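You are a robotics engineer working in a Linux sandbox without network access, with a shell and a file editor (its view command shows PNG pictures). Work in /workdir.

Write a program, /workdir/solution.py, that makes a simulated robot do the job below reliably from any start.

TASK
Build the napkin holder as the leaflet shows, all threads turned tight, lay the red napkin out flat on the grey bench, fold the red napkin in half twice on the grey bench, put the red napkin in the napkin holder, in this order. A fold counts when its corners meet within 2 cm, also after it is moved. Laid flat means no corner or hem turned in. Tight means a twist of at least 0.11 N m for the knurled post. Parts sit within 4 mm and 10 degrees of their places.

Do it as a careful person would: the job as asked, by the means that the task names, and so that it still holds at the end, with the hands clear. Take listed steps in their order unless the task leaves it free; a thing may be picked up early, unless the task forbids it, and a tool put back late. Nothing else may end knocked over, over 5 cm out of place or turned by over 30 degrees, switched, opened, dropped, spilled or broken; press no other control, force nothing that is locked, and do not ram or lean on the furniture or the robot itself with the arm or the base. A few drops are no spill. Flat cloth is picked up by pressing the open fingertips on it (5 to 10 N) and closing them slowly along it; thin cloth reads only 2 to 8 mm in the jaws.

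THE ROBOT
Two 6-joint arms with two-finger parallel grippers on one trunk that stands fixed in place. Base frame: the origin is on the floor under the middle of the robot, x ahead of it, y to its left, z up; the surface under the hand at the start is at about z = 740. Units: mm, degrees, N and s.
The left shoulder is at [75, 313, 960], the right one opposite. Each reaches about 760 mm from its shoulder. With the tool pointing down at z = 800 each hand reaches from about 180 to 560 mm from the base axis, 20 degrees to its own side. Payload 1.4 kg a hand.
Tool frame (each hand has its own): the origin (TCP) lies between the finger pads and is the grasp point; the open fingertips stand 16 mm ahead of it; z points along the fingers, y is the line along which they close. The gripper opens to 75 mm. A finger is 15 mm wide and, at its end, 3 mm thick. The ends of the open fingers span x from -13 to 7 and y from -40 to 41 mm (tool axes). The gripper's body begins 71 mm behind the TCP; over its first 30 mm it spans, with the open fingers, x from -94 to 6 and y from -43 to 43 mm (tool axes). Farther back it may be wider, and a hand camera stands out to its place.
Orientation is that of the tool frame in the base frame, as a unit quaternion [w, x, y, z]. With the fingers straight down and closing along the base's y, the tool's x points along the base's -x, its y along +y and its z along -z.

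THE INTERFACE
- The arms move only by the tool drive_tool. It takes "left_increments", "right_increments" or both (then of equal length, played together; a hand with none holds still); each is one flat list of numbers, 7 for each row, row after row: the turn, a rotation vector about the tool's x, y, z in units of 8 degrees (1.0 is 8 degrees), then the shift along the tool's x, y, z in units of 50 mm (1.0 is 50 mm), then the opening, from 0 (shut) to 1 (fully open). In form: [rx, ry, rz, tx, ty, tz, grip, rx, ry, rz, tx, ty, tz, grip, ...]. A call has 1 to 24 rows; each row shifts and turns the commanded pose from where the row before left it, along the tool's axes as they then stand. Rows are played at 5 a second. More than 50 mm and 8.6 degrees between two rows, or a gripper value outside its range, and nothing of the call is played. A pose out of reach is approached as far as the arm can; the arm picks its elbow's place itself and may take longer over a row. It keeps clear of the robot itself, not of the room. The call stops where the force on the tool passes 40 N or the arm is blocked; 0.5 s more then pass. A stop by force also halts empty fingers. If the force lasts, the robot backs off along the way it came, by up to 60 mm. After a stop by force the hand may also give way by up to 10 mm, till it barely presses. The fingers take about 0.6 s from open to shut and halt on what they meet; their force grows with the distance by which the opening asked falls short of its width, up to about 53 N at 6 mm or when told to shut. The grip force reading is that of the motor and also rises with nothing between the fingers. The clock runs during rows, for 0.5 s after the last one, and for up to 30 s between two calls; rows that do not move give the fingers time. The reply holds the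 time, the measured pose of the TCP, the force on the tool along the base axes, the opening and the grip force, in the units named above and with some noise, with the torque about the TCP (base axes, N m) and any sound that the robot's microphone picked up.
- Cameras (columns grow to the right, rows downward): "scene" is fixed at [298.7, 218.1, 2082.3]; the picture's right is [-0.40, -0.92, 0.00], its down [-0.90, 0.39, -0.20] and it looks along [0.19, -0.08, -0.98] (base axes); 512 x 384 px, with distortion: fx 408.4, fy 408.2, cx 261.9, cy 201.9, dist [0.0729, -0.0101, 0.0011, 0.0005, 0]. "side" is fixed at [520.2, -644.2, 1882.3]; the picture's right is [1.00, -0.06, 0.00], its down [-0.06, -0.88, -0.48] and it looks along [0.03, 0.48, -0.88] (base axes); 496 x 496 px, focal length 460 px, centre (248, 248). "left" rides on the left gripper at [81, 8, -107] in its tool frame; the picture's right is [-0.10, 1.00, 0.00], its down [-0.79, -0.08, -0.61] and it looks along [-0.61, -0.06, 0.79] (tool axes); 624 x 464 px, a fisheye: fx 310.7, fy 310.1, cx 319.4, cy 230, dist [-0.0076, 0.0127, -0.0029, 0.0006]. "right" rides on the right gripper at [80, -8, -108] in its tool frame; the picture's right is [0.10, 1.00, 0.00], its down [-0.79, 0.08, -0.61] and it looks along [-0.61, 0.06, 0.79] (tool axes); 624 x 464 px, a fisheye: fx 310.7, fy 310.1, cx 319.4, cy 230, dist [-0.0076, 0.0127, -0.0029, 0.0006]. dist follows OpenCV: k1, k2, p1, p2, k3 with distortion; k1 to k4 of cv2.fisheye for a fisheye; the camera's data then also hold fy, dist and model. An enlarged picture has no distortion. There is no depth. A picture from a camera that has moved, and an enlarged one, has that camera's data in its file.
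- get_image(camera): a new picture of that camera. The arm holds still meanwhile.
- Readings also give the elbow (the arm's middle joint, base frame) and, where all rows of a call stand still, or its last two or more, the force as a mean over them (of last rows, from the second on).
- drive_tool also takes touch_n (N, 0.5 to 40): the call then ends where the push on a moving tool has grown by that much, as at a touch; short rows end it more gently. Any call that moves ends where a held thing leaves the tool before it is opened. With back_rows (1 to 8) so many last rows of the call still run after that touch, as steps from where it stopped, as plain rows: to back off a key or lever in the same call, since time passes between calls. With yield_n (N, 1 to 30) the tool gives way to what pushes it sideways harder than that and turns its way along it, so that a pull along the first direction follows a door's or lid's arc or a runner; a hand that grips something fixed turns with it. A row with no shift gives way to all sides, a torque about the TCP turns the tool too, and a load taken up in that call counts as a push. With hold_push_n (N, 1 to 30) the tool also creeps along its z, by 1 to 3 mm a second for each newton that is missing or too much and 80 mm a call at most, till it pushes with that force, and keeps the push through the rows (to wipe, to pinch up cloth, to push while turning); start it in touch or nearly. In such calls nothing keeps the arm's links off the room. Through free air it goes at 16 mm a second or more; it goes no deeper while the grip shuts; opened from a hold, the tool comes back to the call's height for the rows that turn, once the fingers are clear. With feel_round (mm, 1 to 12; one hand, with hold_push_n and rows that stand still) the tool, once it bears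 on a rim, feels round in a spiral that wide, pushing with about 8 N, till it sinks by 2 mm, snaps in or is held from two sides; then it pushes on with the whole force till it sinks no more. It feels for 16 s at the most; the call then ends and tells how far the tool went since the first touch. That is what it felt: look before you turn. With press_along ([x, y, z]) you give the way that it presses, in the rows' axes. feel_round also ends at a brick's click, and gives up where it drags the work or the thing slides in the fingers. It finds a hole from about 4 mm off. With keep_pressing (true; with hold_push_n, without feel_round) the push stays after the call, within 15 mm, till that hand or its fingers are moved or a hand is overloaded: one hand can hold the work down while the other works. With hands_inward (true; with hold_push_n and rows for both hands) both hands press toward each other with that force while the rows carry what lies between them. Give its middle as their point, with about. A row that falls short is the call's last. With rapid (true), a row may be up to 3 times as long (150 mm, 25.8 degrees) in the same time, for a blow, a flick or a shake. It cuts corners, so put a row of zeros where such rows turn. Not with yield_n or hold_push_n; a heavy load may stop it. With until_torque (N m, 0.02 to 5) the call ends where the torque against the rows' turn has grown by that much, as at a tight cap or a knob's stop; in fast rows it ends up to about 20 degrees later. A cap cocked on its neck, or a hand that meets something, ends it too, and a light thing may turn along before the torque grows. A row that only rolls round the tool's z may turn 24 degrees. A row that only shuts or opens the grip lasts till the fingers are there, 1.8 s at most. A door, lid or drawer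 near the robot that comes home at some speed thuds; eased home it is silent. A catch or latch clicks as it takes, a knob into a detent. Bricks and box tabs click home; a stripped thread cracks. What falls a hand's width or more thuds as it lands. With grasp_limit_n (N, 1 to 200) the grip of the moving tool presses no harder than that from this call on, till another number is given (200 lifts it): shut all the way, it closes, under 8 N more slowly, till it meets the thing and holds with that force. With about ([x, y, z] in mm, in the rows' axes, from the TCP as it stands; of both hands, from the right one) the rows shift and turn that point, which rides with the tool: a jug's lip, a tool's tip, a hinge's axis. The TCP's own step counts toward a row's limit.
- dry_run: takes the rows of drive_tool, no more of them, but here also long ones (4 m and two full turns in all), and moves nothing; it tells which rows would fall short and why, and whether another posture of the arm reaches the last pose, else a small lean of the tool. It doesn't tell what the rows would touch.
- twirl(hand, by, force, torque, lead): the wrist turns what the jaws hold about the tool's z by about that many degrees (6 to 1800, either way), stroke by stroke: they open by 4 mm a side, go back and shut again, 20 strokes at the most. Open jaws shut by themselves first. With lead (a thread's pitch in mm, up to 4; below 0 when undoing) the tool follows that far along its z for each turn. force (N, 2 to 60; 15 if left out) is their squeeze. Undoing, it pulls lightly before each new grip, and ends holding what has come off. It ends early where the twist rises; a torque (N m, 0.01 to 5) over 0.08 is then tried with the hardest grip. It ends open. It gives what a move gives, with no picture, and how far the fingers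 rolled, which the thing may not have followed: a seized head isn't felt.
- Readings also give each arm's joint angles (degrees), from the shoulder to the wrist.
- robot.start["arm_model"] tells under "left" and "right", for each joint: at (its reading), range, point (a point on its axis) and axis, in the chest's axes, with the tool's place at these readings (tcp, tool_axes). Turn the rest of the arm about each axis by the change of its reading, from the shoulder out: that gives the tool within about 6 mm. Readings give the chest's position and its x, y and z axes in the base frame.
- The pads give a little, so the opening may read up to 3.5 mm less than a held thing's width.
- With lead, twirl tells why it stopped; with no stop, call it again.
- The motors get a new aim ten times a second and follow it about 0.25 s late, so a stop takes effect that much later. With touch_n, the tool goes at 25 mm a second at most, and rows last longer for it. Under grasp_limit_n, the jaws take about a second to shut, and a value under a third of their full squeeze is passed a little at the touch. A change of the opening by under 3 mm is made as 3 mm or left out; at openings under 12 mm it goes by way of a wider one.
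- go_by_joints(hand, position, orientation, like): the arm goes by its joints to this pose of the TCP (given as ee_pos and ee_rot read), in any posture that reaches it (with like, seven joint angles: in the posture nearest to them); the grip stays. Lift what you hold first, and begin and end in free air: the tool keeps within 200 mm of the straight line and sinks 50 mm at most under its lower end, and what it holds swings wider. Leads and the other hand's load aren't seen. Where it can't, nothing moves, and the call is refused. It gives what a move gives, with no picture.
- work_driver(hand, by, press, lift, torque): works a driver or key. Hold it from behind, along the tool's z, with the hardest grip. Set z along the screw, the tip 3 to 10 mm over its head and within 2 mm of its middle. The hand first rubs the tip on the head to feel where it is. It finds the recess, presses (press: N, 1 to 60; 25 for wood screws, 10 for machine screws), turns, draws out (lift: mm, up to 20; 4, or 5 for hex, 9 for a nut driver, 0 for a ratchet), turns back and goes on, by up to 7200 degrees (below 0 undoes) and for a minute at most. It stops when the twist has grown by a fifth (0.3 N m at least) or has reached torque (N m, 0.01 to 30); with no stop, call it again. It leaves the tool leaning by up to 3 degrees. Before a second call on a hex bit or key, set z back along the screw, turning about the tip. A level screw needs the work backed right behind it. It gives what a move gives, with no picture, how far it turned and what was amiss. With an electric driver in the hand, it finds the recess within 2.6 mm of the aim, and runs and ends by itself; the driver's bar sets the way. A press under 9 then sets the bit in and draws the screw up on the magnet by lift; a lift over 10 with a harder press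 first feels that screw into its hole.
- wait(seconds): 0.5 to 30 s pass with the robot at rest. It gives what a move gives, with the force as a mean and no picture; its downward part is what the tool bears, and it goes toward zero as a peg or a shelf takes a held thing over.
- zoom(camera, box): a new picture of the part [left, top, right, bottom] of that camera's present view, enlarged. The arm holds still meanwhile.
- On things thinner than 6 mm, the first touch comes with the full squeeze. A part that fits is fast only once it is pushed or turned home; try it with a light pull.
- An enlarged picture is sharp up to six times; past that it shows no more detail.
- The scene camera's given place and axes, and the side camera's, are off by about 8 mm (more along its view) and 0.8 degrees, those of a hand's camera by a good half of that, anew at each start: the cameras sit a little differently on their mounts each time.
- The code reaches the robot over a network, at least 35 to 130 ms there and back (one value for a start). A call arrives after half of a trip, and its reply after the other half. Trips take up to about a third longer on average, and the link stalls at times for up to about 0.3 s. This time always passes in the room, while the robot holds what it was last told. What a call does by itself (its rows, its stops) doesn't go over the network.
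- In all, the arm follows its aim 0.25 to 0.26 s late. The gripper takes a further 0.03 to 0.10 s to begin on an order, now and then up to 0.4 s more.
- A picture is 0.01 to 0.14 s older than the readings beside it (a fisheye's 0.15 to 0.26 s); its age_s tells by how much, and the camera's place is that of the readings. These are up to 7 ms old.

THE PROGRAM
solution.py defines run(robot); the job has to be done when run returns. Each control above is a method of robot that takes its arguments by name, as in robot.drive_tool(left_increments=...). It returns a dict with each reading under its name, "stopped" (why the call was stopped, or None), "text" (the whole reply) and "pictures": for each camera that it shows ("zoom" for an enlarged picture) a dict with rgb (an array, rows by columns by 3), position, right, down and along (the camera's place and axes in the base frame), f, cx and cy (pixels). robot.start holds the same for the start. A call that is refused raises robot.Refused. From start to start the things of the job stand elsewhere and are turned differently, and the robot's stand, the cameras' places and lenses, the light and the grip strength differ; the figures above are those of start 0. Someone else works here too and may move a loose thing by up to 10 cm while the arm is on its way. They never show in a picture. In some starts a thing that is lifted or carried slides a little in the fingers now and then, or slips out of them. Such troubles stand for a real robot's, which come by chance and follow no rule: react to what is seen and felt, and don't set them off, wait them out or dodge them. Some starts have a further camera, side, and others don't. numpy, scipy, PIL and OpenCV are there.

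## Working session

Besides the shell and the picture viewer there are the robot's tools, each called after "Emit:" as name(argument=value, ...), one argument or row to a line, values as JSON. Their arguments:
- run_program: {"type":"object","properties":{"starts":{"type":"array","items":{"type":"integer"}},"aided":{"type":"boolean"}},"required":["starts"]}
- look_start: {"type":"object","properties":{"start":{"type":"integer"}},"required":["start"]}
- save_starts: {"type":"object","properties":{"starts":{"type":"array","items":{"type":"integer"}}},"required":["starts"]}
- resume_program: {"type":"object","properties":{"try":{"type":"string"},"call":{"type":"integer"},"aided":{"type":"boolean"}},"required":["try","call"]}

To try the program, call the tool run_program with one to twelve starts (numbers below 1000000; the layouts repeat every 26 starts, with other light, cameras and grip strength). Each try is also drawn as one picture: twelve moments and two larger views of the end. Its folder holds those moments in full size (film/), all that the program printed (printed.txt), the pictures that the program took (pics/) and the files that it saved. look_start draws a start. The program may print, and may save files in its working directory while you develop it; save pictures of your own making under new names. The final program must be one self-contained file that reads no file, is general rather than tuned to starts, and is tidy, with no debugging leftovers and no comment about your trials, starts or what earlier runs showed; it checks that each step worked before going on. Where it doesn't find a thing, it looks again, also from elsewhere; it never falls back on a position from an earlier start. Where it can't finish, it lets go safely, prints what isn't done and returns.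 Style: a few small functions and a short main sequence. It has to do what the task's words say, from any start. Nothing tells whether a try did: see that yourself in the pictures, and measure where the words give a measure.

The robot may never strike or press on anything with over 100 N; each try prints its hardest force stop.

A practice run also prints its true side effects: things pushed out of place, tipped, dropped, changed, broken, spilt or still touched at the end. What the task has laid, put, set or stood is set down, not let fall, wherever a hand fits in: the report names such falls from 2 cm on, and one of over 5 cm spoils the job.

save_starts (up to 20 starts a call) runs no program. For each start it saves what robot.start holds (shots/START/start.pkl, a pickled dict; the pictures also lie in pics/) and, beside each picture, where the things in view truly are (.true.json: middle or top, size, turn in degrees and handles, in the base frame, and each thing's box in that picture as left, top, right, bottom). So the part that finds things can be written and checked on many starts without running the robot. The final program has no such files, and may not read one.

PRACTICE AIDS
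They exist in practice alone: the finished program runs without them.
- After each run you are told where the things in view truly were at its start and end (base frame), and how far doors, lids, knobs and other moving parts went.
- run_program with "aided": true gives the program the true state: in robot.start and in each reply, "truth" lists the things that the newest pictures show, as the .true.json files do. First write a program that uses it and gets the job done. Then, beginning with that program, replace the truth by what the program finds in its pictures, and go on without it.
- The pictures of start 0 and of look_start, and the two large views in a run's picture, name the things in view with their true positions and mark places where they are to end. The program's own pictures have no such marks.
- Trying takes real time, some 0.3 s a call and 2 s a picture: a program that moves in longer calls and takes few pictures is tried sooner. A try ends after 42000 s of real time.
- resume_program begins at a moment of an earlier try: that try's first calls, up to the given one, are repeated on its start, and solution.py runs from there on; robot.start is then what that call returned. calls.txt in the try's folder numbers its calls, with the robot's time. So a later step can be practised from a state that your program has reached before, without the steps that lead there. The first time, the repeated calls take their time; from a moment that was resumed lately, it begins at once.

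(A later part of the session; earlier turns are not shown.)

```bash
cd /workdir && ls && wc -l src/*.py && cat tests/batch2.py && cat src/i_napkin.py
```

```text
a.png
b.png
build.py
cache
ck.txt
dev
old
pics
py
runs
shots
solution.py
src
start0
tests
   235 src/a_geometry.py
   165 src/a_vision.py
    65 src/a_zshapes.py
   191 src/b_robot.py
   181 src/c_plan.py
   205 src/d_survey.py
   326 src/e_parts.py
   634 src/f_assemble.py
   145 src/g_cloth.py
   336 src/h_handling.py
   156 src/i_napkin.py
  2639 total
BITES = {'A': ((-8, 30), (-2, 26), (4, 20), (8, 14), (10, 0), (10, 0), (10, 0)),
         'B': ((-8, 30), (-3, 22), (2, 14), (6, 0), (6, 0), (6, 0)),
         'C': ((-8, 30), (2, 28), (12, 24), (18, 14), (20, 0), (20, 0), (20, 0))}
def state(room, frame, fresh=True):
    if fresh: room.rig.robot.get_image(camera='scene')
    tc = tcs(room); p = carry(inv(frame), tc)
    return f'{pair_gaps(tc)[-1]:3d} x' + ' '.join('%4.0f' % v for v in p[:, 0]) + ' y' + ' '.join('%4.0f' % v for v in p[:, 1]) + ' z' + ' '.join('%3.0f' % v for v in p[:, 2])
def edge_view(room, h, name):
    v = h.picture(); z = room.rig.zoom(v, carry(h.pose, box((0, -25), (-45, 45), (-25, 45)))); keep(z, name)
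cur = {}
def watch_pinch(rig, name):
    if cur.get('O') and name == 'shut': edge_view(cur['room'], cur['O'], tag[0] + name)
def watch_hang(d): pass
def watch_down(d): pass
def go(room, c, d, name):
    tag[0] = name; cur['room'] = room; cur['O'] = next((h for h, g in d.grips.items() if g[1].brim), None); require(d.grips, 'no grips ' + name); mark(c, d)
    print('ST', name, 'from', state(room, d.start, False), round(d.cost))
    try: d.play(c)
    finally: cur['O'] = None
    c = look(room, name); print('ST', name, 'laid', state(room, d.end, False)); c.view.end = d.end; keep(c.view, name); return c
def cycle(room, c, story, k):
    room.mishaps = 0
    d = plan_first_fold(room, c); c = go(room, c, d, f'f1_{k}'); story.append(f'f1{pair_gaps(c.tc)[:2]}')
    if pair_gaps(c.tc)[1] > 35: return
    s, opened = plan_turn(room, c, d.end[:2, 0]); s.play(c)
    c = look(room, f't_{k}'); story.append(f't{pair_gaps(c.tc)[:2]}')
    d = plan_second_fold(room, middle_pinches(c, opened, (10, 14))); c = go(room, c, d, f'f2_{k}'); story.append(f'f2:{pair_gaps(c.tc)[-1]}')
    for j in range(4):
        if pair_gaps(c.tc)[-1] > 40 or _tm.time() - room.rig.robot.t0 > 3000: return
        opened = d.end[:2, 1] * next(g[0] for g in d.grips.values() if g[1].brim); name = 'ABC'[(start_no() + k + j) % 3]; Scoop.bite = BITES[name]
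        e = fold_drape(room, crease_pinches(c, d.end[:2, 0], opened), Scoop)
        try: c = go(room, c, e, f's{j}{name}_{k}'); d = e; story.append(f'{name}{pair_gaps(c.tc)[-1]}')
        except Mishap as m:
            let_go(room.rig, dict.fromkeys(room.rig.hands, 42), 40); c = look(room, f'm{j}_{k}'); story.append(f'{name}[{str(m)[:9]}]{pair_gaps(c.tc)[-1]}')
@guard
def run(robot):
    room = unbuilt(robot); story = []; neat = False; smooth = 0
    try:
        for k in range(40):
            try:
                c = look(room, f'r{k}'); story.append(f'{c.open * 100:.0f}'); tag[0] = f'r{k}'
                flat = is_flat(c)
                if _tm.time() - robot.t0 > (2600 if flat else 2400): return
                if flat:
                    story.append('FLAT'); neat = False; smooth = 0; cycle(room, c, story, k); continue
                s = plan_smoothing(room, c) if smooth and c.share > 0.7 else None
                if s: smooth -= 1; story.append('S'); mark(c, s) if 0 else None; s.play(c); continue
                d = plan_spread(room, c, not neat or c.share > 0.8); mark(c, d); neat = d.pull is HEM_PULL; smooth = 2 * neat
                story.append(('N' if neat else 'r') + '*' * (len(d.grips) == 1)); d.play(c)
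            except Mishap as e:
                print(e); story.append(f'[{str(e)[:16]}]'); room.mishaps += 1
                let_go(room.rig, dict.fromkeys(room.rig.hands, 42), 30)
    finally: say(' '.join(story))


# ---------------------------------------------------------------- spreading and folding the napkin

HEM_INSET = 7.0 + PINCH_OPENING / 2  # from the held hem to the middle of a pinch
SIDE_INSET = 11.0
# An inner layer slips through the jaws. So the first fold leaves the lower layer a brim, by which it is held while the upper one drapes over it.
BRIM = 13.0


def tip_pinches(cloth, tip, inward, neat):
    """The ways to pinch at a tip of the outline, for a ridge that has the cloth on its inward side."""
    pinches = []
    if tip.true > 0.4:
        hem, side = sorted(tip.ways, key=lambda way: way @ inward)
        skew = wrap(heading(side) - heading(inward))
        pinches += [Pinch(tip.place + SIDE_INSET * hem + HEM_INSET * side, turn(Z, by)[:2, :2] @ side, abs(by) / 2, skew) for by in (0, 12, -12)]
    spots = tip.place + box(range(-50, 51, 3), range(-50, 51, 3), (0,))[:, :2]
    for by in () if neat else (0, 30, -30, 60, -60, 90):
        closing = turn(Z, by)[:2, :2] @ inward
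        depth = np.minimum(*(cloth.read(cloth.depth, spots + s * PINCH_OPENING / 2 * closing) for s in (1, -1)))
        misses = norm(spots - tip.place) + 50 * np.maximum(0, 10 - depth)
        pinches.append(Pinch(spots[misses.argmin()], closing, abs(by) / 8 + misses.min() / 4, exact=False))
    return sorted(pinches, key=lambda pinch: pinch.cost)


def holds(room, cloth):
    """Pairs of tips by which to lift the napkin, with their promise: true corners, a hem between them, and a wide span."""
    for a, b in itertools.combinations(cloth.tips, 2):
        span, along = norm(b.place - a.place), unit(b.place - a.place)
        inward = square_to(along) * np.sign((cloth.centre - a.place) @ square_to(along))
        beyond = ((a.place - cloth.outline) @ inward).max()
        hem = max(tip.true * (max(tip.ways @ way) > 0.97) for tip, way in ((a, along), (b, -along))) * (beyond < 20)
        if 150 < span < NAPKIN + 25:
            offsets = cloth.plan.points[..., :2] - a.place
            hem += max(0, cloth.squareness(np.abs(offsets @ inward - 30) < 40, along)) / 2
            yield 100 * (a.true + b.true) + 70 * hem + 0.4 * span - 0.7 * beyond - 0.3 * (a.angle + b.angle) + 10 * room.whims(()), a, b, inward


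def plan_spread(room, cloth, may_finish):
    """The most promising lift. Held by two true corners, the napkin is pulled toward the robot and should come to lie flat.
    Else it is pulled away, which leaves the corners that hung lowest near at hand."""
    yaw, depth = heading(room.bench[:, 0]), NAPKIN - HEM_INSET - PINCH_OPENING / 2
    toward = free_place(room, (NAPKIN, NAPKIN), yaw, (410, 20)) @ shift(NAPKIN / 2 - depth)
    away = free_place(room, (depth, NAPKIN + 50), yaw + 180, (440, 30)) @ shift(-depth / 2)
    best = (-np.inf, None)
    for promise, a, b, inward in sorted(holds(room, cloth), key=lambda hold: -hold[0])[:40]:
        for neat in (True, False)[not (may_finish and min(a.true, b.true) > 0.4 and inward[0] > 0):]:
            if promise + 100 * neat - 15 > best[0]:
                pinches = [tip_pinches(cloth, tip, inward, neat) for tip in (a, b)]
                way = (inward, toward, HEM_PULL) if neat else (-inward * np.sign(inward[0]), away, ROUGH_PULL)
                drape = Drape(room, pinches, *way, NAPKIN + 5).plan()
                print("   hold", a.place.round(), b.place.round(), round(a.true, 1), round(b.true, 1), round(promise), round(heading(inward)), neat, drape.cost)
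                best = max(best, (promise + 100 * neat - drape.cost, drape), key=lambda choice: choice[0])
    for tip in sorted(cloth.tips, key=lambda tip: tip.angle - 100 * tip.true + 10 * room.whims(())):
        for hand in room.rig.hands if best[1] is None else ():
            drape = Drape(room, [tip_pinches(cloth, tip, unit(cloth.centre - tip.place), False)], -X[:2], away, ROUGH_PULL).plan(hand)
            best = max(best, (-drape.cost, drape), key=lambda choice: choice[0])
    require(best[1], "no part of the napkin is within reach")
    return best[1]


def plan_smoothing(room, cloth):
    """Pull apart the ends of the shorter diagonal of a nearly flat napkin, if that falls short."""
    frame = cloth.rectangle()[0]
    diagonals = [cloth.outline[[reach.argmin(), reach.argmax()]] for reach in (cloth.outline @ (frame[:2, 0] + s * frame[:2, 1]) for s in (1, -1))]
    for a, b in sorted(diagonals, key=lambda ends: norm(ends[1] - ends[0])):
        if 440 < norm(b - a) < DIAGONAL - 6:
            slide = Slide(room, np.array([a, b]) + np.outer((22, -22), unit(b - a)), widest=DIAGONAL - 38).plan()
            if slide.grips:
                return slide
    return None


def is_flat(cloth):
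    """Whether the napkin lies flat with no corner or hem turned in."""
    corners = np.array([tip.place for tip in cloth.tips if tip.true > 0.2])
    if len(corners) != 4 or cloth.share < 0.95:
        return False
    hems = np.linspace(corners, np.roll(corners, 1, 0), 24)
    return norm(hems[-1] - hems[0]).min() > NAPKIN - 15 and norm(hems[..., None, :] - cloth.outline).min(-1).max() < 12


def middle_pinches(cloth, across, insets, aside=0.0):
    """Pinches just inside the edges that lie in a direction and against it, on the napkin's middle line or `aside` farther from the robot."""
    across, middle, half = cloth.side(across)
    along, steps, pinches, stripes = square_to(across) * np.sign(square_to(across)[0]), np.arange(-225, 226), [], []
    for outward, inset in zip((across, -across), insets):
        edge = middle + half * outward
        covered = cloth.read(cloth.mask, strip(edge, along, steps, np.arange(15, 45, 3)[:, None] * -outward)).mean(1)
        place = cloth.edge(edge + along * (covered @ steps / covered.sum() + aside), outward) - inset * outward
        pinches.append(place)
        stripes.append(stripe_wave(cloth.read(cloth.red, strip(place, along, steps[150:300], np.arange(8, 24, 2)[:, None] * -outward)), steps[150:300]))
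    askew = wave_shift(stripes[0] / stripes[1]) / 2
    return [Pinch(place + by * along, along, even=True) for place, by in zip(pinches, (askew, -askew))]


def at_brim(pinch):
    return pinch._replace(brim=True, leans=(20, 27))


def fold_drape(room, pinches, kind=Drape):
    """Lift the napkin by its middle line, so that the halves hang side by side, and pull them out together."""
    span, yaw = norm(pinches[0].place - pinches[1].place), heading(room.bench[:, 0])
    for wanted in (390, 450):
        middle = free_place(room, (NAPKIN / 2, span + 50), yaw, (wanted, 10))
        drape = kind(room, [[pinch] for pinch in pinches], middle[:2, 0], middle @ shift(PINCH_OPENING / 2 - NAPKIN / 4), FOLD_PULL).plan()
        if drape.grips:
            break
    return drape


def plan_first_fold(room, cloth):
    return fold_drape(room, middle_pinches(cloth, Y[:2], (SIDE_INSET, SIDE_INSET), BRIM / 2))


def plan_second_fold(room, pinches):
    """The first of the pinches is at the open edge."""
    brim, closed = (pinch._replace(opening=48, press=9) for pinch in pinches)
    return fold_drape(room, [at_brim(brim), closed])


def plan_turn(room, cloth, opened):
    """Turn the once folded napkin on the bench, so that both hands reach the middle of its long edges. Also gives the open edge's new direction."""
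    opened, middle, _ = cloth.side(opened)
    start, best = flat_pose(*middle, heading(opened), CLOTH_Z), (np.inf, None, None)
    for by, aside in itertools.product((65, -65, 80, -80), (-15, 15)):
        end = free_place(room, (NAPKIN / 2, NAPKIN), heading(room.bench[:, 0]) + by, (400, aside + 20), 45)
        fold = plan_second_fold(room, [Pinch(carry(end, (x, 0, 0))[:2], end[:2, 1]) for x in (NAPKIN / 4 - 6, 10 - NAPKIN / 4)])
        if fold.cost < best[0]:
            slide = Slide(room, carry(start, np.outer((1, -1), (np.sign(by) * 55, 100, 0)))[:, :2], end @ inv(start)).plan()
            print("   turn", by, at(end), slide.cost, fold.cost)
            best = min(best, (slide.cost / 2 + fold.cost + 2 * room.whims(()), slide, end[:2, 0]), key=lambda choice: choice[0])
    require(best[1], "the folded napkin cannot be turned")
    return best[1:]


def crease_pinches(cloth, inward, opened):
    """At both ends of the second fold, from which the napkin lies `inward`; the first is at the open edge."""
    (inward, middle, length), (opened, _, half), pinches = cloth.side(inward), cloth.side(opened), []
    for outward, inset in ((opened, 9), (-opened, 16)):
        corner = middle - length * inward + half * outward
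        crease, edge = cloth.edge(corner - 25 * outward, -inward), cloth.edge(corner + 30 * inward, outward)
        pinches.append(Pinch(crease + ((edge - crease) @ outward - inset) * outward, -inward, opening=30))
    return [at_brim(pinches[0]), pinches[1]]


def plan_stow(room, pinches, holder):
    """Lift the folded napkin by its second fold, and pull it out in the holder."""
    best = (np.inf, None)
    for yaw, by in itertools.product((0, 90, 180, 270), (0, 10, -10)):
        end = holder @ turn(Z, yaw + by) @ shift(-82, 0, HOLDER_TOP + 2)
        if end[0, 0] > 0.7:
            scoop = Scoop(room, [[pinch] for pinch in pinches], -pinches[0].closing, end, STOW_PULL).plan()
            best = min(best, (scoop.cost + abs(by) / 3, scoop), key=lambda choice: choice[0])
    return best[1]
```

```bash
cd /workdir && cat src/h_handling.py
```

```text
# ---------------------------------------------------------------- carrying the napkin
# Pinches hold the ends of a ridge. A ridge's pose has y along the ridge and x toward the cloth that trails.

PINCH_OPENING, PRE_LIFT = 42.0, 32.0
PLEAT, JAM = 1.1, 4.5  # closer jaws hold no pleat, and wider ones have jammed on a pleat with a flat top
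LEANS = np.arange(0, 101, 2.5)
# Balls on the forearm, the wrist and the tool, which the robot keeps from those of its other arm.
GUARDS = [np.array([(215, 0, 45, 45)]), np.array([(72, 0, -82, 33), (70, 0, -52, 31), (4, 0, -10, 48)]),
          np.array([(-92, -33, -74, 12), (-92, 0, -74, 12), (-92, 33, -74, 12), (-2, 0, -15, 33), (-44, 0, -153, 33), (92, 0, -121, 10)])]

# Where a ridge goes as the hanging cloth is pulled out: back and up from its last place, and the fingers' lean toward the cloth.
# It waits at the hang, goes through the swing at a stop per row, and slowly through the touchdown. Then the jaws open by `parting`.
# `rise` gives the shares of the way to the hang that are gone at half height, at full height, and later.
Pull = collections.namedtuple("Pull", "hang swing touchdown parting rise", defaults=[(0.2, 0.4, 0.7)])
HEM_PULL = Pull([(359, 355, 40), (359, 335, 40)], [(231, 297, 36), (124, 202, 25), (39, 91, 12)], [(-10, 44, 7), (-20, 29, 5), (-10, 10, 3), (0, 2, 0)], 55)
ROUGH_PULL = Pull([(352, 372, 0), (352, 352, 0)], [(241, 345, 0), (137, 280, -8), (59, 147, -16), (16, 52, -20)], [(0, 13, -20)], 55)
FOLD_PULL = Pull([(245, 208, 22), (245, 188, 22)], [(165, 168, 22), (100, 100, 24), (58, 46, 27)], [(28, 17, 30), (0, 10, 30)], 18)
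STOW_PULL = Pull([(190, 228, 20), (190, 190, 20)], [(125, 165, 20), (68, 100, 22), (32, 46, 25)], [(12, 17, 28), (0, 8, 28)], 18, (0.05, 0.15, 0.6))


def within_reach(hand, tools, most=14.0, slack=5.0):
    """The tool poses, leaning outward about the fingertips as far as the reach needs, by `most` from one to the next."""
    tips = tools[:, :3, 3] + tools[:, :3, :3] @ FINGERTIPS
    axes = unit(np.cross((tips - shoulder(hand.side)) * [1, 1, 0], Z))

    def leant(leans):
        turns = Rotation.from_rotvec((axes * leans[..., None]).reshape(-1, 3), degrees=True).as_matrix()
        out = np.tile(tools, (len(leans), 1, 1, 1))
        out[..., :3, :3] = turns.reshape(len(leans), -1, 3, 3) @ tools[:, :3, :3]
        out[..., :3, 3] = tips - out[..., :3, :3] @ FINGERTIPS
        return out

    room = hand.slack(leant(LEANS[:, None]))
    need = LEANS[np.argmax(room >= np.minimum(slack, room.max(0)), 0)]
    order = np.arange(len(need))
    return leant((need - most * np.abs(order[:, None] - order)).max(1)[None])[0], need


def hands_apart(rig, lefts, rights):
    """The least gap between the two arms, over pairs of tool poses: in truth, and as the robot reckons it from its motors."""
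    gaps = []
    for tools in zip(lefts, rights):
        a, b = (arm_balls(hand, tool, PINCH_OPENING) for hand, tool in zip(rig.hands, tools))
        guards = [np.concatenate([*map(place_balls, arm_frames(hand.side, hand.joints(tool))[1:], GUARDS)]) for hand, tool in zip(rig.hands, tools)]
        gaps += [ball_gap(a[a[:, 3] > 7], b[b[:, 3] > 7]), ball_gap(*guards)]
    return min(gaps)


def sweep(rig, stops, step=30.0, **options):
    """Move hands together through poses, given as equally long lists."""
    paths = {hand: [] for hand in stops}
    last = {hand: hand.aim for hand in stops}
    for goals in zip(*stops.values()):
        count = max(len(hand.line(goal, step, last[hand])) for hand, goal in zip(stops, goals))
        for hand, goal in zip(stops, goals):
            paths[hand] += [(blend(last[hand], goal, (i + 1) / count), hand.opening) for i in range(count)]
            last[hand] = goal
    return rig.drive(paths, **options)


def bench_room(room, points, overhang=0.0):
    """How far points of the bench top are from its edges and from the things on it."""
    edges = (BENCH_SIZE / 2 + overhang - np.abs(carry(inv(room.bench), points)[..., :2])).min(-1)
    things = room.clutter + [Block(room.holder, (HOLDER_HALF, HOLDER_HALF, 99)), Block(room.board, (*BOARD_HALF, 99))]
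    return np.min([edges] + [block.distance(points) for block in things], 0)


def free_place(room, size, yaw, wanted, overhang=0.0):
    """A place for a rectangle of cloth, clear of other things and near a wanted point."""
    spots = carry(turn(Z, yaw), box(*(np.linspace(-s / 2, s / 2, 11) for s in size), (0,)))
    middles = box(np.arange(300, 620, 10), np.arange(-200, 240, 10), (CLOTH_Z,))
    margins = bench_room(room, middles[:, None] + spots, overhang).min(1)
    scores = np.minimum(margins, 18 + margins / 10) - norm((middles[:, :2] - wanted) * [0.15, 0.05])
    return flat_pose(*middles[scores.argmax(), :2], yaw, CLOTH_Z)


# `skew` is that of the cloth there, to the ridge. An exact pinch is aimed by the hand's camera, and an even one has to draw in both sides alike.
# At a brim the fingers lean outward with their straight sides to the cloth, so as to take nothing but the lower layer's hem.
Pinch = collections.namedtuple("Pinch", "place closing cost skew exact even opening press brim leans", defaults=(0.0, 0.0, True, False, PINCH_OPENING, 12.0, False, (0, 10, 20, 27, 38)))


class Carry:
    """A way for the hands to take the napkin by a ridge and bring that through `stops`. `pinches` gives the choices for each of its ends."""

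    roll = 0.0  # the fingers' lean toward the cloth as they take it

    def __init__(self, room, pinches, inward, widest=0.0):
        self.room, self.grips, self.cost = room, {}, np.inf
        places = np.array([choices[0].place for choices in pinches])
        if len(places) == 2:
            inward = square_to(places[1] - places[0]) * np.sign(square_to(places[1] - places[0]) @ inward)
        self.start = flat_pose(*places.mean(0), heading(inward), CLOTH_Z)
        self.span = self.width = norm(places[-1] - places[0])
        self.widest = max(widest, self.span) * (len(places) - 1)
        self.pinches = {np.sign(square_to(inward) @ (choices[0].place - places.mean(0))): choices for choices in pinches}
        self.shifts = dict.fromkeys(room.rig.hands, 0.0)

    def tools(self, hand, sign, pinch, grip, span):
        righting = swivel(Z, -pinch.skew * np.clip(np.arange(len(self.stops) - 1) / 2, 0, 1))
        tools, leans = within_reach(hand, moved(self.stops[1:] @ shift(y=sign * span / 2) @ righting @ grip, self.shifts[hand]))
        return np.r_[[self.start @ shift(y=sign * self.span / 2) @ turn(Y, -self.roll) @ grip], tools], leans

    def ways(self, hand, sign, most=9):
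        """The cheapest ways in which a hand can carry one end: (cost, tool poses, pinch, grip)."""
        found, outward = [], sign * self.start[:3, 1]
        options = [(pinch.cost + (lean / 13) ** 2, pinch, flat_pose(*pinch.place, heading(pinch.closing), CLOTH_Z + abs(lean) / 10) @ turn(X, lean) @ turn(Z, yaw) @ DOWN @ pose(-FINGERTIPS))
                   for pinch in self.pinches[sign] for lean in {*pinch.leans, *np.negative(pinch.leans)} for yaw in (90, -90)]
        options = [(cost + max(0, 280 - self.span) * max(0, 0.45 + outward @ tool[:3, 2]) / 4 * abs(sign), pinch, tool)
                   for cost, pinch, tool in options if not pinch.brim or (outward @ tool[:3, [0, 2]]).max() < 0]
        for cost, pinch, tool in sorted(options, key=lambda option: option[0]):
            if len(found) < most and hand.slack(tool) > 2.5:
                grip = inv(self.start @ shift(y=sign * self.span / 2)) @ tool
                tools, leans = (np.concatenate(part) for part in zip(*[self.tools(hand, sign, pinch, grip, span) for span in {self.span, self.widest}]))
                margin = hand.slack(tools).min()
                if margin > 1:
                    margin = min(margin, self.room.clearance(hand, moved(tools, (8 + self.roll / 3) * Z), pinch.opening, other=False)[0],
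                                 self.room.clearance(hand, moved(tools[1:], 8 * Z), self.parting, other=False).min())
                if margin > 1:
                    found.append((cost + leans.max() / 6 + leans[-1] / 4 + 2 * max(0, 5 - margin), tools, pinch, grip))
        return found

    def plan(self, hand=None):
        """Choose the grips, for both hands or for the given one; the cost stays infinite where there are none."""
        hands = [hand] if hand else self.room.rig.hands
        signs = [0] if hand else [hand.side * np.sign(self.stops[:, 1, 1].sum()) for hand in hands]
        for ways in sorted(itertools.product(*map(self.ways, hands, signs)), key=lambda ways: sum(way[0] for way in ways)):
            cost = sum(way[0] for way in ways)
            if cost < self.cost and len(ways) == 2:
                gap = hands_apart(self.room.rig, ways[0][1], ways[1][1])
                cost += np.inf if gap < 6 else max(0, 20 - gap) / 3
            if cost < self.cost:
                self.cost, self.grips = cost, {hand: (sign, *way[2:]) for hand, sign, way in zip(hands, signs, ways)}
        return self

    def paths(self, first, last=None):
        return {hand: self.tools(hand, *grip, self.width)[0][first:last] for hand, grip in self.grips.items()}

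    def approach(self, cloth, openings):
        """Bring the hands over their places, and see that the napkin still lies there."""
        require(self.grips, "the hands cannot reach the napkin")
        for hand, path in self.paths(0, 1).items():
            travel(self.room, hand, moved(backed(path[0], 25), 25 * Z), openings[hand])
        require(lies_still(self.room, cloth), "the napkin has been moved")


class Drape(Carry):
    """Pinch the napkin, lift it till it hangs, and pull it out on the bench. As the jaws open, the trailing finger stands still."""

    def __init__(self, room, pinches, inward, end, pull, widest=0.0):
        super().__init__(room, pinches, inward, widest)
        self.end, self.pull, self.parting = end, pull, pull.parting
        back, height, lean = pull.hang[0]
        lift = [blend(self.start, end @ shift(back), share) @ shift(z=z) @ turn(Y, -share * lean)
                for share, z in zip((0, 0, *pull.rise, 1), (0, 50, 0.55 * height, *[height + 25] * 3))]
        lay = [end @ shift(x, 0, z) @ turn(Y, -lean) for x, z, lean in pull.hang + pull.swing + pull.touchdown]
        self.stops = np.array(lift + lay + [lay[-1] @ shift(-pull.parting / 2, 0, z) for z in (0, 50)])

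    def held(self):
        return all(hand.width > PLEAT for hand in self.grips)

    def take(self, cloth):
        """Returns by how much the hands' own cameras corrected their places, or nothing if a hand has no hold."""
        return take_pleats(self.room.rig, cloth, {hand: (path[0], self.grips[hand][1]) for hand, path in self.paths(0, 1).items()})

    def through(self, first, last, step):
        """Go through stops; where the robot halts on the way, go on from the next one."""
        hand = next(iter(self.grips))
        for _ in range(3):
            if not sweep(self.room.rig, self.paths(first, last), step):
                break
            path = self.paths(first, last)[hand]
            first += min(len(path) - 1, norm(path[:, :3, 3] - at(hand.pose)).argmin() + 1)

    def play(self, cloth):
        rig, landing = self.room.rig, 8 + len(self.pull.swing)
        self.approach(cloth, {hand: grip[1].opening for hand, grip in self.grips.items()})
        shifts = self.take(cloth)
        require(shifts, "a pinch did not take")
        self.shifts = shifts
        self.through(1, 6, 40)
        if self.widest > self.span and self.held():
            self.stretch()
        self.through(6, 7, 30)
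        rig.update(rig.robot.wait(seconds=1.0))
        watch_hang(self)
        self.through(7, 8, 15)
        rig.drive({hand: [(tool, 0) for tool in path] for hand, path in self.paths(8, landing).items()}, rapid=True)
        self.through(landing, -2, 14)
        print("   down", [hand.width for hand in self.grips])
        watch_down(self)
        self.leave()

    def stretch(self):
        """Move the hands apart till the soft arms begin to lag, as the cloth between them comes taut."""
        left, right = self.room.rig.hands
        lags = [norm(at(left.aim) - at(right.aim)) - norm(at(left.pose) - at(right.pose))]
        while self.width < self.widest and self.held() and lags[-1] < min(lags) + 7:
            self.width = min(self.width + 12, self.widest)
            sweep(self.room.rig, self.paths(5, 6))
            lags.append(norm(at(left.aim) - at(right.aim)) - norm(at(left.pose) - at(right.pose)))
        self.width -= max(0, lags[-1] - min(lags) - 5)

    def leave(self):
        rig, paths, shares = self.room.rig, self.paths(-3), np.linspace(0, 1, 2 + self.parting // 15)[1:]
        opening = {hand: [(blend(*path[:2], share), share * self.parting) for share in shares] for hand, path in paths.items()}
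        rising = {hand: [(blend(*path[1:], share), self.parting) for share in (0, 0.4, 1)] for hand, path in paths.items()}
        if rig.drive({hand: opening[hand] + rising[hand] for hand in paths}):
            rig.drive({hand: rising[hand][:1] * 3 + rising[hand] for hand in paths})
        rig.drive({hand: [(path[-1], max(self.parting, PINCH_OPENING))] * 2 for hand, path in paths.items()})


class Scoop(Drape):
    """Take a folded napkin by its last fold: the lower finger skims the bench and gets under the fold as the jaws shut."""

    roll = 28.0
    bite = ((-8, 30), (-2, 26), (4, 20), (8, 14), (10, 0), (10, 0), (10, 0))  # the lower fingertip's way from the fold, and the opening

    def take(self, cloth):
        rig, paths, shifts = self.room.rig, self.paths(0, 1), dict.fromkeys(self.grips, np.zeros(3))

        def tool(hand, ahead, opening, rise):
            return moved(paths[hand][0], self.start[:3, :3] @ (ahead * X + turn(Y, -self.roll)[:3, 0] * max(opening, 3) / 2 + rise * Z) + shifts[hand])

        sweep(rig, {hand: [tool(hand, *self.bite[0], 8)] for hand in paths}, 20)
        rig.settle({hand: tool(hand, *self.bite[0], 8) for hand in paths}, 2.0, 1)
        shifts = {hand: seen_shift(hand, cloth, self.grips[hand][1].place, shifts[hand]) for hand in paths}
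        rig.settle({hand: tool(hand, *self.bite[0], 4) for hand in paths}, 1.3, 3)
        lags = {hand: at(hand.aim) - at(tool(hand, *self.bite[0], 4)) for hand in paths}
        watch_pinch(rig, 'before')
        steps = [(*self.bite[0], rise, force) for rise, force in ((2, 0), (0, 0), (-1, 1.5), (-1, 3))] + [(*step, -1, 3) for step in self.bite[1:]]
        rows = {hand: [(hand.pushing(moved(tool(hand, ahead, opening, rise), lags[hand]), -force * Z, FINGERTIPS), opening) for ahead, opening, rise, force in steps] for hand in paths}
        stop = rig.drive(rows)
        if stop:
            rig.drive({hand: rows[hand][-4:] for hand in paths})
        wait_for_squeeze(rig, paths)
        print("   scooped", stop and stop[:60], [hand.width for hand in paths])
        watch_pinch(rig, 'shut')
        return shifts if self.held() else {}


class Slide(Carry):
    """Press a fingertip of each hand on the napkin at two spots, and move these on the bench: both by a motion, or apart till they are `widest`."""

    parting = 0

    def __init__(self, room, spots, motion=np.eye(4), widest=0.0):
        along = unit(spots[1] - spots[0])
        super().__init__(room, [[Pinch(spot, turn(Z, by)[:2, :2] @ along, opening=0) for by in (0, 30, 60, 90, 120, 150)] for spot in spots], square_to(along), widest)
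        shares = np.linspace(0, 1, 2 + int(apart(self.start, motion @ self.start)[1] / 5))
        self.stops = np.array([blend(self.start, motion @ self.start, share) for share in shares])

    def play(self, cloth):
        rig, paths = self.room.rig, self.paths(0)
        self.approach(cloth, dict.fromkeys(paths, 0))
        for width in np.arange(self.widest, self.span, -8)[::-1]:
            self.width = width
            paths = {hand: [*paths[hand], *path] for hand, path in self.paths(-1).items()}
        sweep(rig, {hand: [moved(path[0], 6 * Z)] for hand, path in paths.items()}, 20)
        rig.settle({hand: moved(path[0], 6 * Z) for hand, path in paths.items()}, 2.0, 1)
        steps = [(0, 3, 0), (0, 0, 0), (0, 0, 2), (0, 0, 4), *((i, 0, 6) for i in range(len(paths[rig.left]))), (-1, 0, 6)]
        rig.drive({hand: [(hand.pushing(moved(path[i], rise * Z), -force * Z, FINGERTIPS), 0) for i, rise, force in steps] for hand, path in paths.items()})
        sweep(rig, {hand: [moved(hand.pose, rise * Z) for rise in (0, 10, 50)] for hand in paths}, 20)


def watch_hang(drape):
    pass


def watch_down(drape):
    pass


def take_pleats(rig, cloth, targets):
    """Pinch, and pinch anew where the jaws are empty, jammed, or off the middle that they are to hold; returns the corrections of all hands, or of none."""
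    shifts, drawn = {hand: np.zeros(3) for hand in targets}, dict.fromkeys(targets, 0.0)
    for tilt in (1.5, 3.0, 0.0, 1.5):
        tools = {hand: moved(tool @ pose(FINGERTIPS) @ turn(X, tilt * np.sign(tool[:2, 1] @ pinch.closing) * (not pinch.even)) @ pose(-FINGERTIPS), 4 * Z)
                 for hand, (tool, pinch) in targets.items()}
        sweep(rig, {hand: [moved(tool, shifts[hand])] for hand, tool in tools.items()}, 20)
        rig.settle({hand: moved(tool, shifts[hand]) for hand, tool in tools.items()}, 2.0, 1)
        for hand, (tool, pinch) in targets.items():
            if pinch.exact and not drawn[hand]:
                shifts[hand] = seen_shift(hand, cloth, pinch.place, shifts[hand])
        if any(hand.slack(moved(tool, shifts[hand])) < 0 for hand, tool in tools.items()):
            break
        rig.settle({hand: moved(tool, shifts[hand]) for hand, tool in tools.items()}, 1.3, 3)
        openings = {hand: hand.opening for hand in targets}
        watch_pinch(rig, 'before')
        press_and_close(rig, {hand: pinch for hand, (_, pinch) in targets.items()})
        print("   pinched", tilt, [(hand.name, hand.width) for hand in tools])
        watch_pinch(rig, 'shut')
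        for hand, (_, pinch) in list(targets.items()):
            miss = 0.0
            if pinch.even and hand.width > PLEAT:
                drawn[hand] += (openings[hand] - 14) / 2
                miss, openings[hand] = off_middle(hand, cloth, pinch, drawn[hand] + 5), 32
                shifts[hand] = shifts[hand] - np.r_[miss * pinch.closing, 0]
                print("   after", hand.name, round(miss, 1))
            if hand.width > PLEAT and (not pinch.even or abs(miss) < 3.5 and hand.width < JAM):
                shifts[hand] = shifts[hand] + np.r_[miss * pinch.closing, 0]
                del targets[hand], openings[hand]
        if not targets:
            return shifts
        let_go(rig, openings, 6)
    return {}


def watch_pinch(rig, name):
    pass


def press_and_close(rig, pinches):
    """Press the open fingertips on the cloth and close them slowly, with a jiggle that keeps the joints from sticking."""
    rests = {hand: moved(hand.aim, -6 * Z) for hand in pinches}

    def pressed(hand, width, share=1.0, jiggle=0.0):
        return hand.pushing(rests[hand], -share * pinches[hand].press * Z, FINGERTIPS) @ shift(jiggle), width

    rig.drive({hand: [pressed(hand, hand.opening, share) for share in (0, 0.3, 0.6, 1, 1)] for hand in pinches})
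    if rig.drive({hand: [pressed(hand, width, 1, 0.6 * (i % 2)) for i, width in enumerate([*np.arange(hand.opening, 11, -5)[1:], 0, 0])] for hand in pinches}):
        rig.drive({hand: [pressed(hand, hand.width)] * 2 + [pressed(hand, 0)] * 3 for hand in pinches})
    sweep(rig, {hand: [rest] for hand, rest in rests.items()}, 15)
    wait_for_squeeze(rig, pinches)


def wait_for_squeeze(rig, hands):
    for _ in range(8):
        if any(hand.squeeze < 25 and hand.width > PLEAT for hand in hands):
            rig.update(rig.robot.wait(seconds=0.7))


def let_go(rig, openings, height):
    rig.drive({hand: [(backed(hand.aim, by), width) for by, width in ((6, hand.opening), (6, opening), (6, opening), (height, opening))]
               for hand, opening in openings.items()})
```

```bash
cd /workdir && python3 build.py tests/cloth_common.py tests/batch2.py && cat tests/cloth_common.py | head -80 && cat src/g_cloth.py
```

```text
def loose_blocks(room):
    """dev: unassembled parts as obstacles, from the truth"""
    out = []
    for t in room.rig.robot.truth:
        if 'centre' in t and t['name'] in ('wire rail', 'name plate', 'knurled post'):
            half = {'wire rail': (5, 85, 72), 'name plate': (40, 5, 50), 'knurled post': (22, 22, 30)}[t['name']]
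            out.append(Block(flat_pose(*(np.array(t['centre']) + room.off)[:2], t['yaw']), half))
    return out
def unbuilt(robot):
    room = surveyed(robot); park(room, *room.rig.hands); find_clutter(room); room.heap = []
    room.clutter += loose_blocks(room)
    return room
_zoom = Rig.zoom
def _zoom2(s, *a, **k):
    s.last_zoom = _zoom(s, *a, **k); return s.last_zoom
Rig.zoom = _zoom2
def look(room, name):
    c = find_napkin(room); z = room.rig.last_zoom
    z.truth = things(room.rig, 'red napkin'); z.grey = room.grey; z.off = room.off; keep(z, name); c.view = z; c.name = name
    c.open = z.truth[0]['lies_open'] if z.truth else -1; c.tc = np.array(z.truth[0]['own_corners']) + room.off if z.truth else np.zeros((4, 3))
    checkpoint(room, name); clock(room, f'{name} open {c.open} share {c.share:.2f}')
    return c
def mark(c, d):
    p = [g[1].place for g in d.grips.values()]; c.view.marks = [(p[0], p[-1])] + [(g[1].place - 19 * g[1].closing, g[1].place + 19 * g[1].closing) for g in d.grips.values()]; keep(c.view, c.name)
    print('   plan', round(d.cost), [(h.name, at(t[0])[:2].round().tolist(), round(heading(t[0][:3, 0])), [round(float(np.degrees(np.arccos(-p[2, 2])))) for p in t[[0, 6, -1]]]) for h, t in {h: d.tools(h, *g, d.span)[0] for h, g in d.grips.items()}.items()], at(d.end).round())
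def gaps(tc): return [round(float(norm(tc[a] - tc[b]))) for a, b in itertools.combinations(range(4), 2)]
def relink(room):
    for p in room.parts: p.kind = {'post': POST, 'rail': RAIL}.get(p.kind.name, PLATE); p.balls = p.kind.balls
tag = ['']
def snap(room, name, cams):
    for cam in cams:
        if cam == 'side' and cam not in room.rig.robot.start['pictures'] and not getattr(room, 'side', True): continue
        try: v = room.rig.picture(cam) if cam == 'side' else getattr(room.rig, cam).picture()
        except Exception: continue
        v.truth = things(room.rig, 'red napkin'); v.off = room.off; v.hands = [(h.pose, h.width) for h in room.rig.hands]; keep(v, f'{tag[0]}_{name}_{cam}')
def offs(d, tc):
    """corners in the frame of the drape's end, rounded"""
    return carry(inv(d.end), tc).round().astype(int).tolist() if len(tc) else None
def tcs(room):
    t = things(room.rig, 'red napkin'); return np.array(t[0]['own_corners']) + room.off if t else np.zeros((0, 3))
def watch_hang(d):
    if tag[0][:1] in 'fs': snap(d.room, 'hang', ['side']); print('   hang', offs(d, tcs(d.room)))
def watch_down(d):
    if tag[0][:1] in 'fs': snap(d.room, 'down', ['side']); print('   down', offs(d, tcs(d.room)))
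def pair_gaps(tc): return sorted(gaps(tc))
def folds(room, c, story):
    room.mishaps = 0; tag[0] = 'f1'
    d = plan_fold(room, c); mark(c, d); d.play(c)
    c = look(room, 'f1'); story.append(f'f1 {pair_gaps(c.tc)[:2]} {c.rectangle()[1].round()}'); print('   laid', offs(d, c.tc))
    return fold2(room, c, story)
def fold2(room, c, story):
    s = plan_turn(room, c); s.play(c)
    c = look(room, 't'); story.append(f't {pair_gaps(c.tc)[:2]}'); tag[0] = 'f2'
    d = plan_fold(room, c, s.opened); mark(c, d); d.width -= 4; d.play(c)
    c = look(room, 'f2'); story.append(f'f2 {pair_gaps(c.tc)[-1]} {c.rectangle()[1].round()}'); print('   laid', offs(d, c.tc))
    return c
def stow_test(room, c, story, k, opened, into=None):
    tag[0] = f's{k}'; held = unit(c.tc.mean(0)[:2] - c.centre) * (1 if opened else -1)
    d = plan_stow(room, c, held, flat_pose(390, 0, 0, CLOTH_Z) if into is None else into); mark(c, d); d.play(c)
    c = look(room, f's{k}'); story.append(f'{"O" if opened else "C"} {pair_gaps(c.tc)[-1]} {c.rectangle()[1].round()}'); print('   laid', offs(d, c.tc))
    return c
def run_no(): return int(_os.getcwd().split('/')[-1].split('_')[0])


# ---------------------------------------------------------------- seeing the napkin

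NAPKIN, DIAGONAL, CLOTH_Z = 375.0, 530.0, BENCH_Z + 2
STRIPES, FIRST_STRIPE = 50.0, 38.5  # from stripe to stripe, and about how far the first is from a hem
Tip = collections.namedtuple("Tip", "place ways angle true")  # a kink of the outline; `true` is near 1 at a flat corner of the napkin


def redness(logs):
    """High on the napkin, low on its stripes, and about nil on grey and on wood."""
    return logs @ np.float32([1.0, -1.7, 0.7])


def square_to(way):
    return np.array([-way[1], way[0]])


def strip(start, way, steps, aside):
    """Points at steps along a way, each in a row that reaches aside."""
    return start + steps[:, None, None] * way + aside


def stripe_wave(reds, steps):
    """The stripes of a strip as a complex wave, whose angle tells where they lie."""
    profile = reds.mean(1)
    return (profile.mean() - profile) @ np.exp(2j * np.pi * steps / STRIPES)


def wave_shift(wave):
    return np.angle(wave) * STRIPES / (2 * np.pi)


class Cloth:
    """The napkin as it lies in a plan of the bench."""

    def __init__(self, plan, grey):
        self.plan, cell = plan, plan.cell
        red = redness(plan.logs - grey)
        self.red = red = (red - np.median(red[plan.seen & (red < 0.2)])) * plan.seen
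        strong = cv2.morphologyEx(np.uint8(red > 0.35), cv2.MORPH_OPEN, disc(3 / cell))
        mask = cv2.morphologyEx(strong, cv2.MORPH_CLOSE, disc(16 / cell)) | cv2.dilate(strong, disc(16 / cell)) & (red > 0.08)
        mask = np.uint8(cv2.GaussianBlur(np.float32(mask), (0, 0), 2 / cell) > 0.7)
        contour = max(cv2.findContours(mask, cv2.RETR_EXTERNAL, cv2.CHAIN_APPROX_NONE)[0], key=cv2.contourArea, default=None)
        require(contour is not None and cv2.contourArea(contour) * cell ** 2 > 8000, "the napkin is not in sight")
        self.mask = cv2.drawContours(np.zeros_like(mask), [contour], 0, 1, -1)
        self.depth = cv2.distanceTransform(self.mask, cv2.DIST_L2, 5) * cell
        self.share = self.mask.sum() * (cell / NAPKIN) ** 2
        self.centre = plan.place(np.argwhere(self.mask).mean(0))
        line = ndimage.gaussian_filter1d(plan.place(contour[:, 0, ::-1]), 1.5, axis=0, mode="wrap")
        gone = np.r_[0, np.cumsum(norm(np.diff(line, axis=0)))]
        self.outline = np.stack([np.interp(np.arange(0, gone[-1]), gone, c) for c in line.T], -1)
        slope = sum(part * cv2.Sobel(cv2.GaussianBlur(red, (0, 0), 1.5 / cell), -1, *order) for part, order in ((1, (0, 1)), (1j, (1, 0))))
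        self.weave = slope ** 4 / (np.abs(slope) ** 2 + 1e-6) * (self.depth > 5)

    def read(self, image, points):
        cells = self.plan.cells(points)[..., ::-1]
        return sample(np.float32(image), cells.reshape(len(cells), -1, 2)).reshape(cells.shape[:-1])

    def squareness(self, where, way):
        """From -1 to 1, how well the stripes in a part of the plan run along and across a direction."""
        weave = self.weave[where]
        return (weave.sum() / complex(*unit(way)) ** 4).real / (np.abs(weave).sum() + 1e-3)

    def tips(self, arm=26):
        ahead, behind = (unit(np.roll(self.outline, s, 0) - self.outline) for s in (-arm, arm))
        angles = np.degrees(np.arccos(np.clip((ahead * behind).sum(1), -1, 1)))
        angles[self.read(self.mask, self.outline + 8 * unit(ahead + behind)) < 0.5] = 180
        return [self.tip(i, angles[i]) for i in np.flatnonzero((angles == ndimage.minimum_filter1d(angles, arm, mode="wrap")) & (angles < 155))]

    def tip(self, index, angle):
        sides = [np.take(self.outline, index + s * np.arange(8, 52), 0, mode="wrap") for s in (1, -1)]
        ways = np.array([unit(side[22:].mean(0) - side[:22].mean(0)) for side in sides])
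        bent = max(np.ptp(side @ square_to(way)) for side, way in zip(sides, ways))
        place = sides[0].mean(0) + ways[0] * np.linalg.lstsq(np.c_[ways[0], -ways[1]], sides[1].mean(0) - sides[0].mean(0), rcond=None)[0][0]
        stripes = self.squareness(norm(self.plan.points[..., :2] - place) < 70, turn(Z, 45)[:2, :2] @ ways.sum(0))
        steps = np.arange(12, 12 + STRIPES)
        tucks = [wave_shift(stripe_wave(self.read(self.red, strip(place, way, steps, steps[::4, None] * other)), steps - FIRST_STRIPE)) for way, other in (ways, ways[::-1])]
        flaws = np.array([abs(ways[0] @ ways[1]) / 0.35, bent / 7, norm(place - self.outline[index]) / 12, (1 - stripes) / 0.7, *np.divide(tucks, 9)])
        return Tip(place if flaws[2] < 0.7 else self.outline[index], ways, angle, float(np.exp(-(flaws ** 4).sum())))

    def rectangle(self):
        """The pose of the smallest rectangle round the napkin, with y along its longer sides, and its size."""
        middle, size, angle = cv2.minAreaRect(np.float32(self.outline))
        return flat_pose(*middle, angle + 90 * (size[0] > size[1])), np.sort(size)

    def side(self, way):
        """The rectangle's axis that is nearest to a direction, its middle, and its half size along that axis."""
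        frame, size = self.rectangle()
        axis = np.abs(way @ frame[:2, :2]).argmax()
        return frame[:2, axis] * np.sign(frame[:2, axis] @ way), at(frame)[:2], size[axis] / 2

    def edge(self, near, outward):
        """Where a line through a point near the outline leaves the napkin."""
        line = near + np.arange(25, -60, -0.5)[:, None] * outward
        return line[np.argmax(self.read(self.mask, line) > 0.5)]

    def margin(self, near, outward):
        """The wave of the top layer's stripes, counted from the outline inward. It moves on by as much as a lower layer sticks out."""
        steps = np.arange(22, 22 + 2 * STRIPES)
        return stripe_wave(self.read(self.red, strip(self.edge(near, outward), -outward, steps, np.arange(-15, 16, 3)[:, None] * square_to(outward))), steps)


def find_napkin(room):
    """Look at the napkin from above, with the hands out of the way."""
    park(room, *room.rig.hands)
    wide = room.rig.overview()
    outline = Cloth(bench_plan(room, wide, CLOTH_Z, 2.0), room.grey).outline
    low, high = outline.min(0) - 30, outline.max(0) + 30
    near = room.rig.zoom(wide, box(*zip(low, high), (CLOTH_Z,)))
    return Cloth(Plan(near, CLOTH_Z, low, high, 1.0), room.grey)


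def lies_still(room, cloth):
    """Whether no red shows from above beside the place where the napkin lay."""
    plan = bench_plan(room, room.rig.overview(), CLOTH_Z, 3.0)
    red = plan.points[cv2.erode(np.uint8((redness(plan.logs - room.grey) > 0.5) & plan.seen), disc(1)) > 0][:, :2]
    return sum(cv2.pointPolygonTest(np.float32(cloth.outline[::4]), tuple(point), True) < -10 for point in red) * plan.cell ** 2 < 1000


def seen_shift(hand, cloth, place, guess, reach=18):
    """How far the hand's own camera finds the cloth round a place from where the plan has it."""
    view = hand.picture()
    plan = Plan(view, CLOTH_Z, place + guess[:2] - 64, place + guess[:2] + 64, 1.0)
    valid = plan.seen & ~shaded(plan, view, place_balls(hand.pose, hand_balls(hand.width)[:-8]))
    points = np.dstack(np.mgrid[:128 + 2 * reach, :128 + 2 * reach]) + plan.low - reach - guess[:2]
    scores = cv2.matchTemplate(cloth.read(cloth.red, points), cv2.GaussianBlur(redness(plan.logs), (0, 0), 1.5), cv2.TM_CCOEFF_NORMED, mask=np.uint8(valid))
    best = np.unravel_index(np.nan_to_num(scores).argmax(), scores.shape)
    print("   seen", hand.name, reach - np.array(best), scores[best], valid.mean())
    return guess + np.r_[reach - np.array(best), 0.0] * (scores[best] > 0.75)


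def off_middle(hand, cloth, pinch, drawn):
    """By the stripes in the hand's picture, how far along its closing way the jaws stand from the cloth's point that is to be pinched.
    The cloth has been drawn in from each side by about `drawn`."""
    view, tip, steps = hand.picture(), carry(hand.pose, FINGERTIPS)[:2], 27 + hand.width / 2 + np.arange(STRIPES)
    aside = np.arange(0, 16, 2)[:, None] * square_to(pinch.closing) * np.sign(square_to(pinch.closing) @ (cloth.centre - pinch.place))
    pulls = []
    for way in (pinch.closing, -pinch.closing):
        pixels = view.project(np.pad(strip(tip, way, steps, aside), [(0, 0), (0, 0), (0, 1)], constant_values=CLOTH_Z))
        seen = stripe_wave(redness(np.log(sample(view.rgb, pixels) + 20.0)), steps)
        planned = stripe_wave(cloth.read(cloth.red, strip(pinch.place, way, steps + drawn, aside)), steps)
        pulls.append(wave_shift(planned / seen))
    return (pulls[0] - pulls[1]) / 2
```

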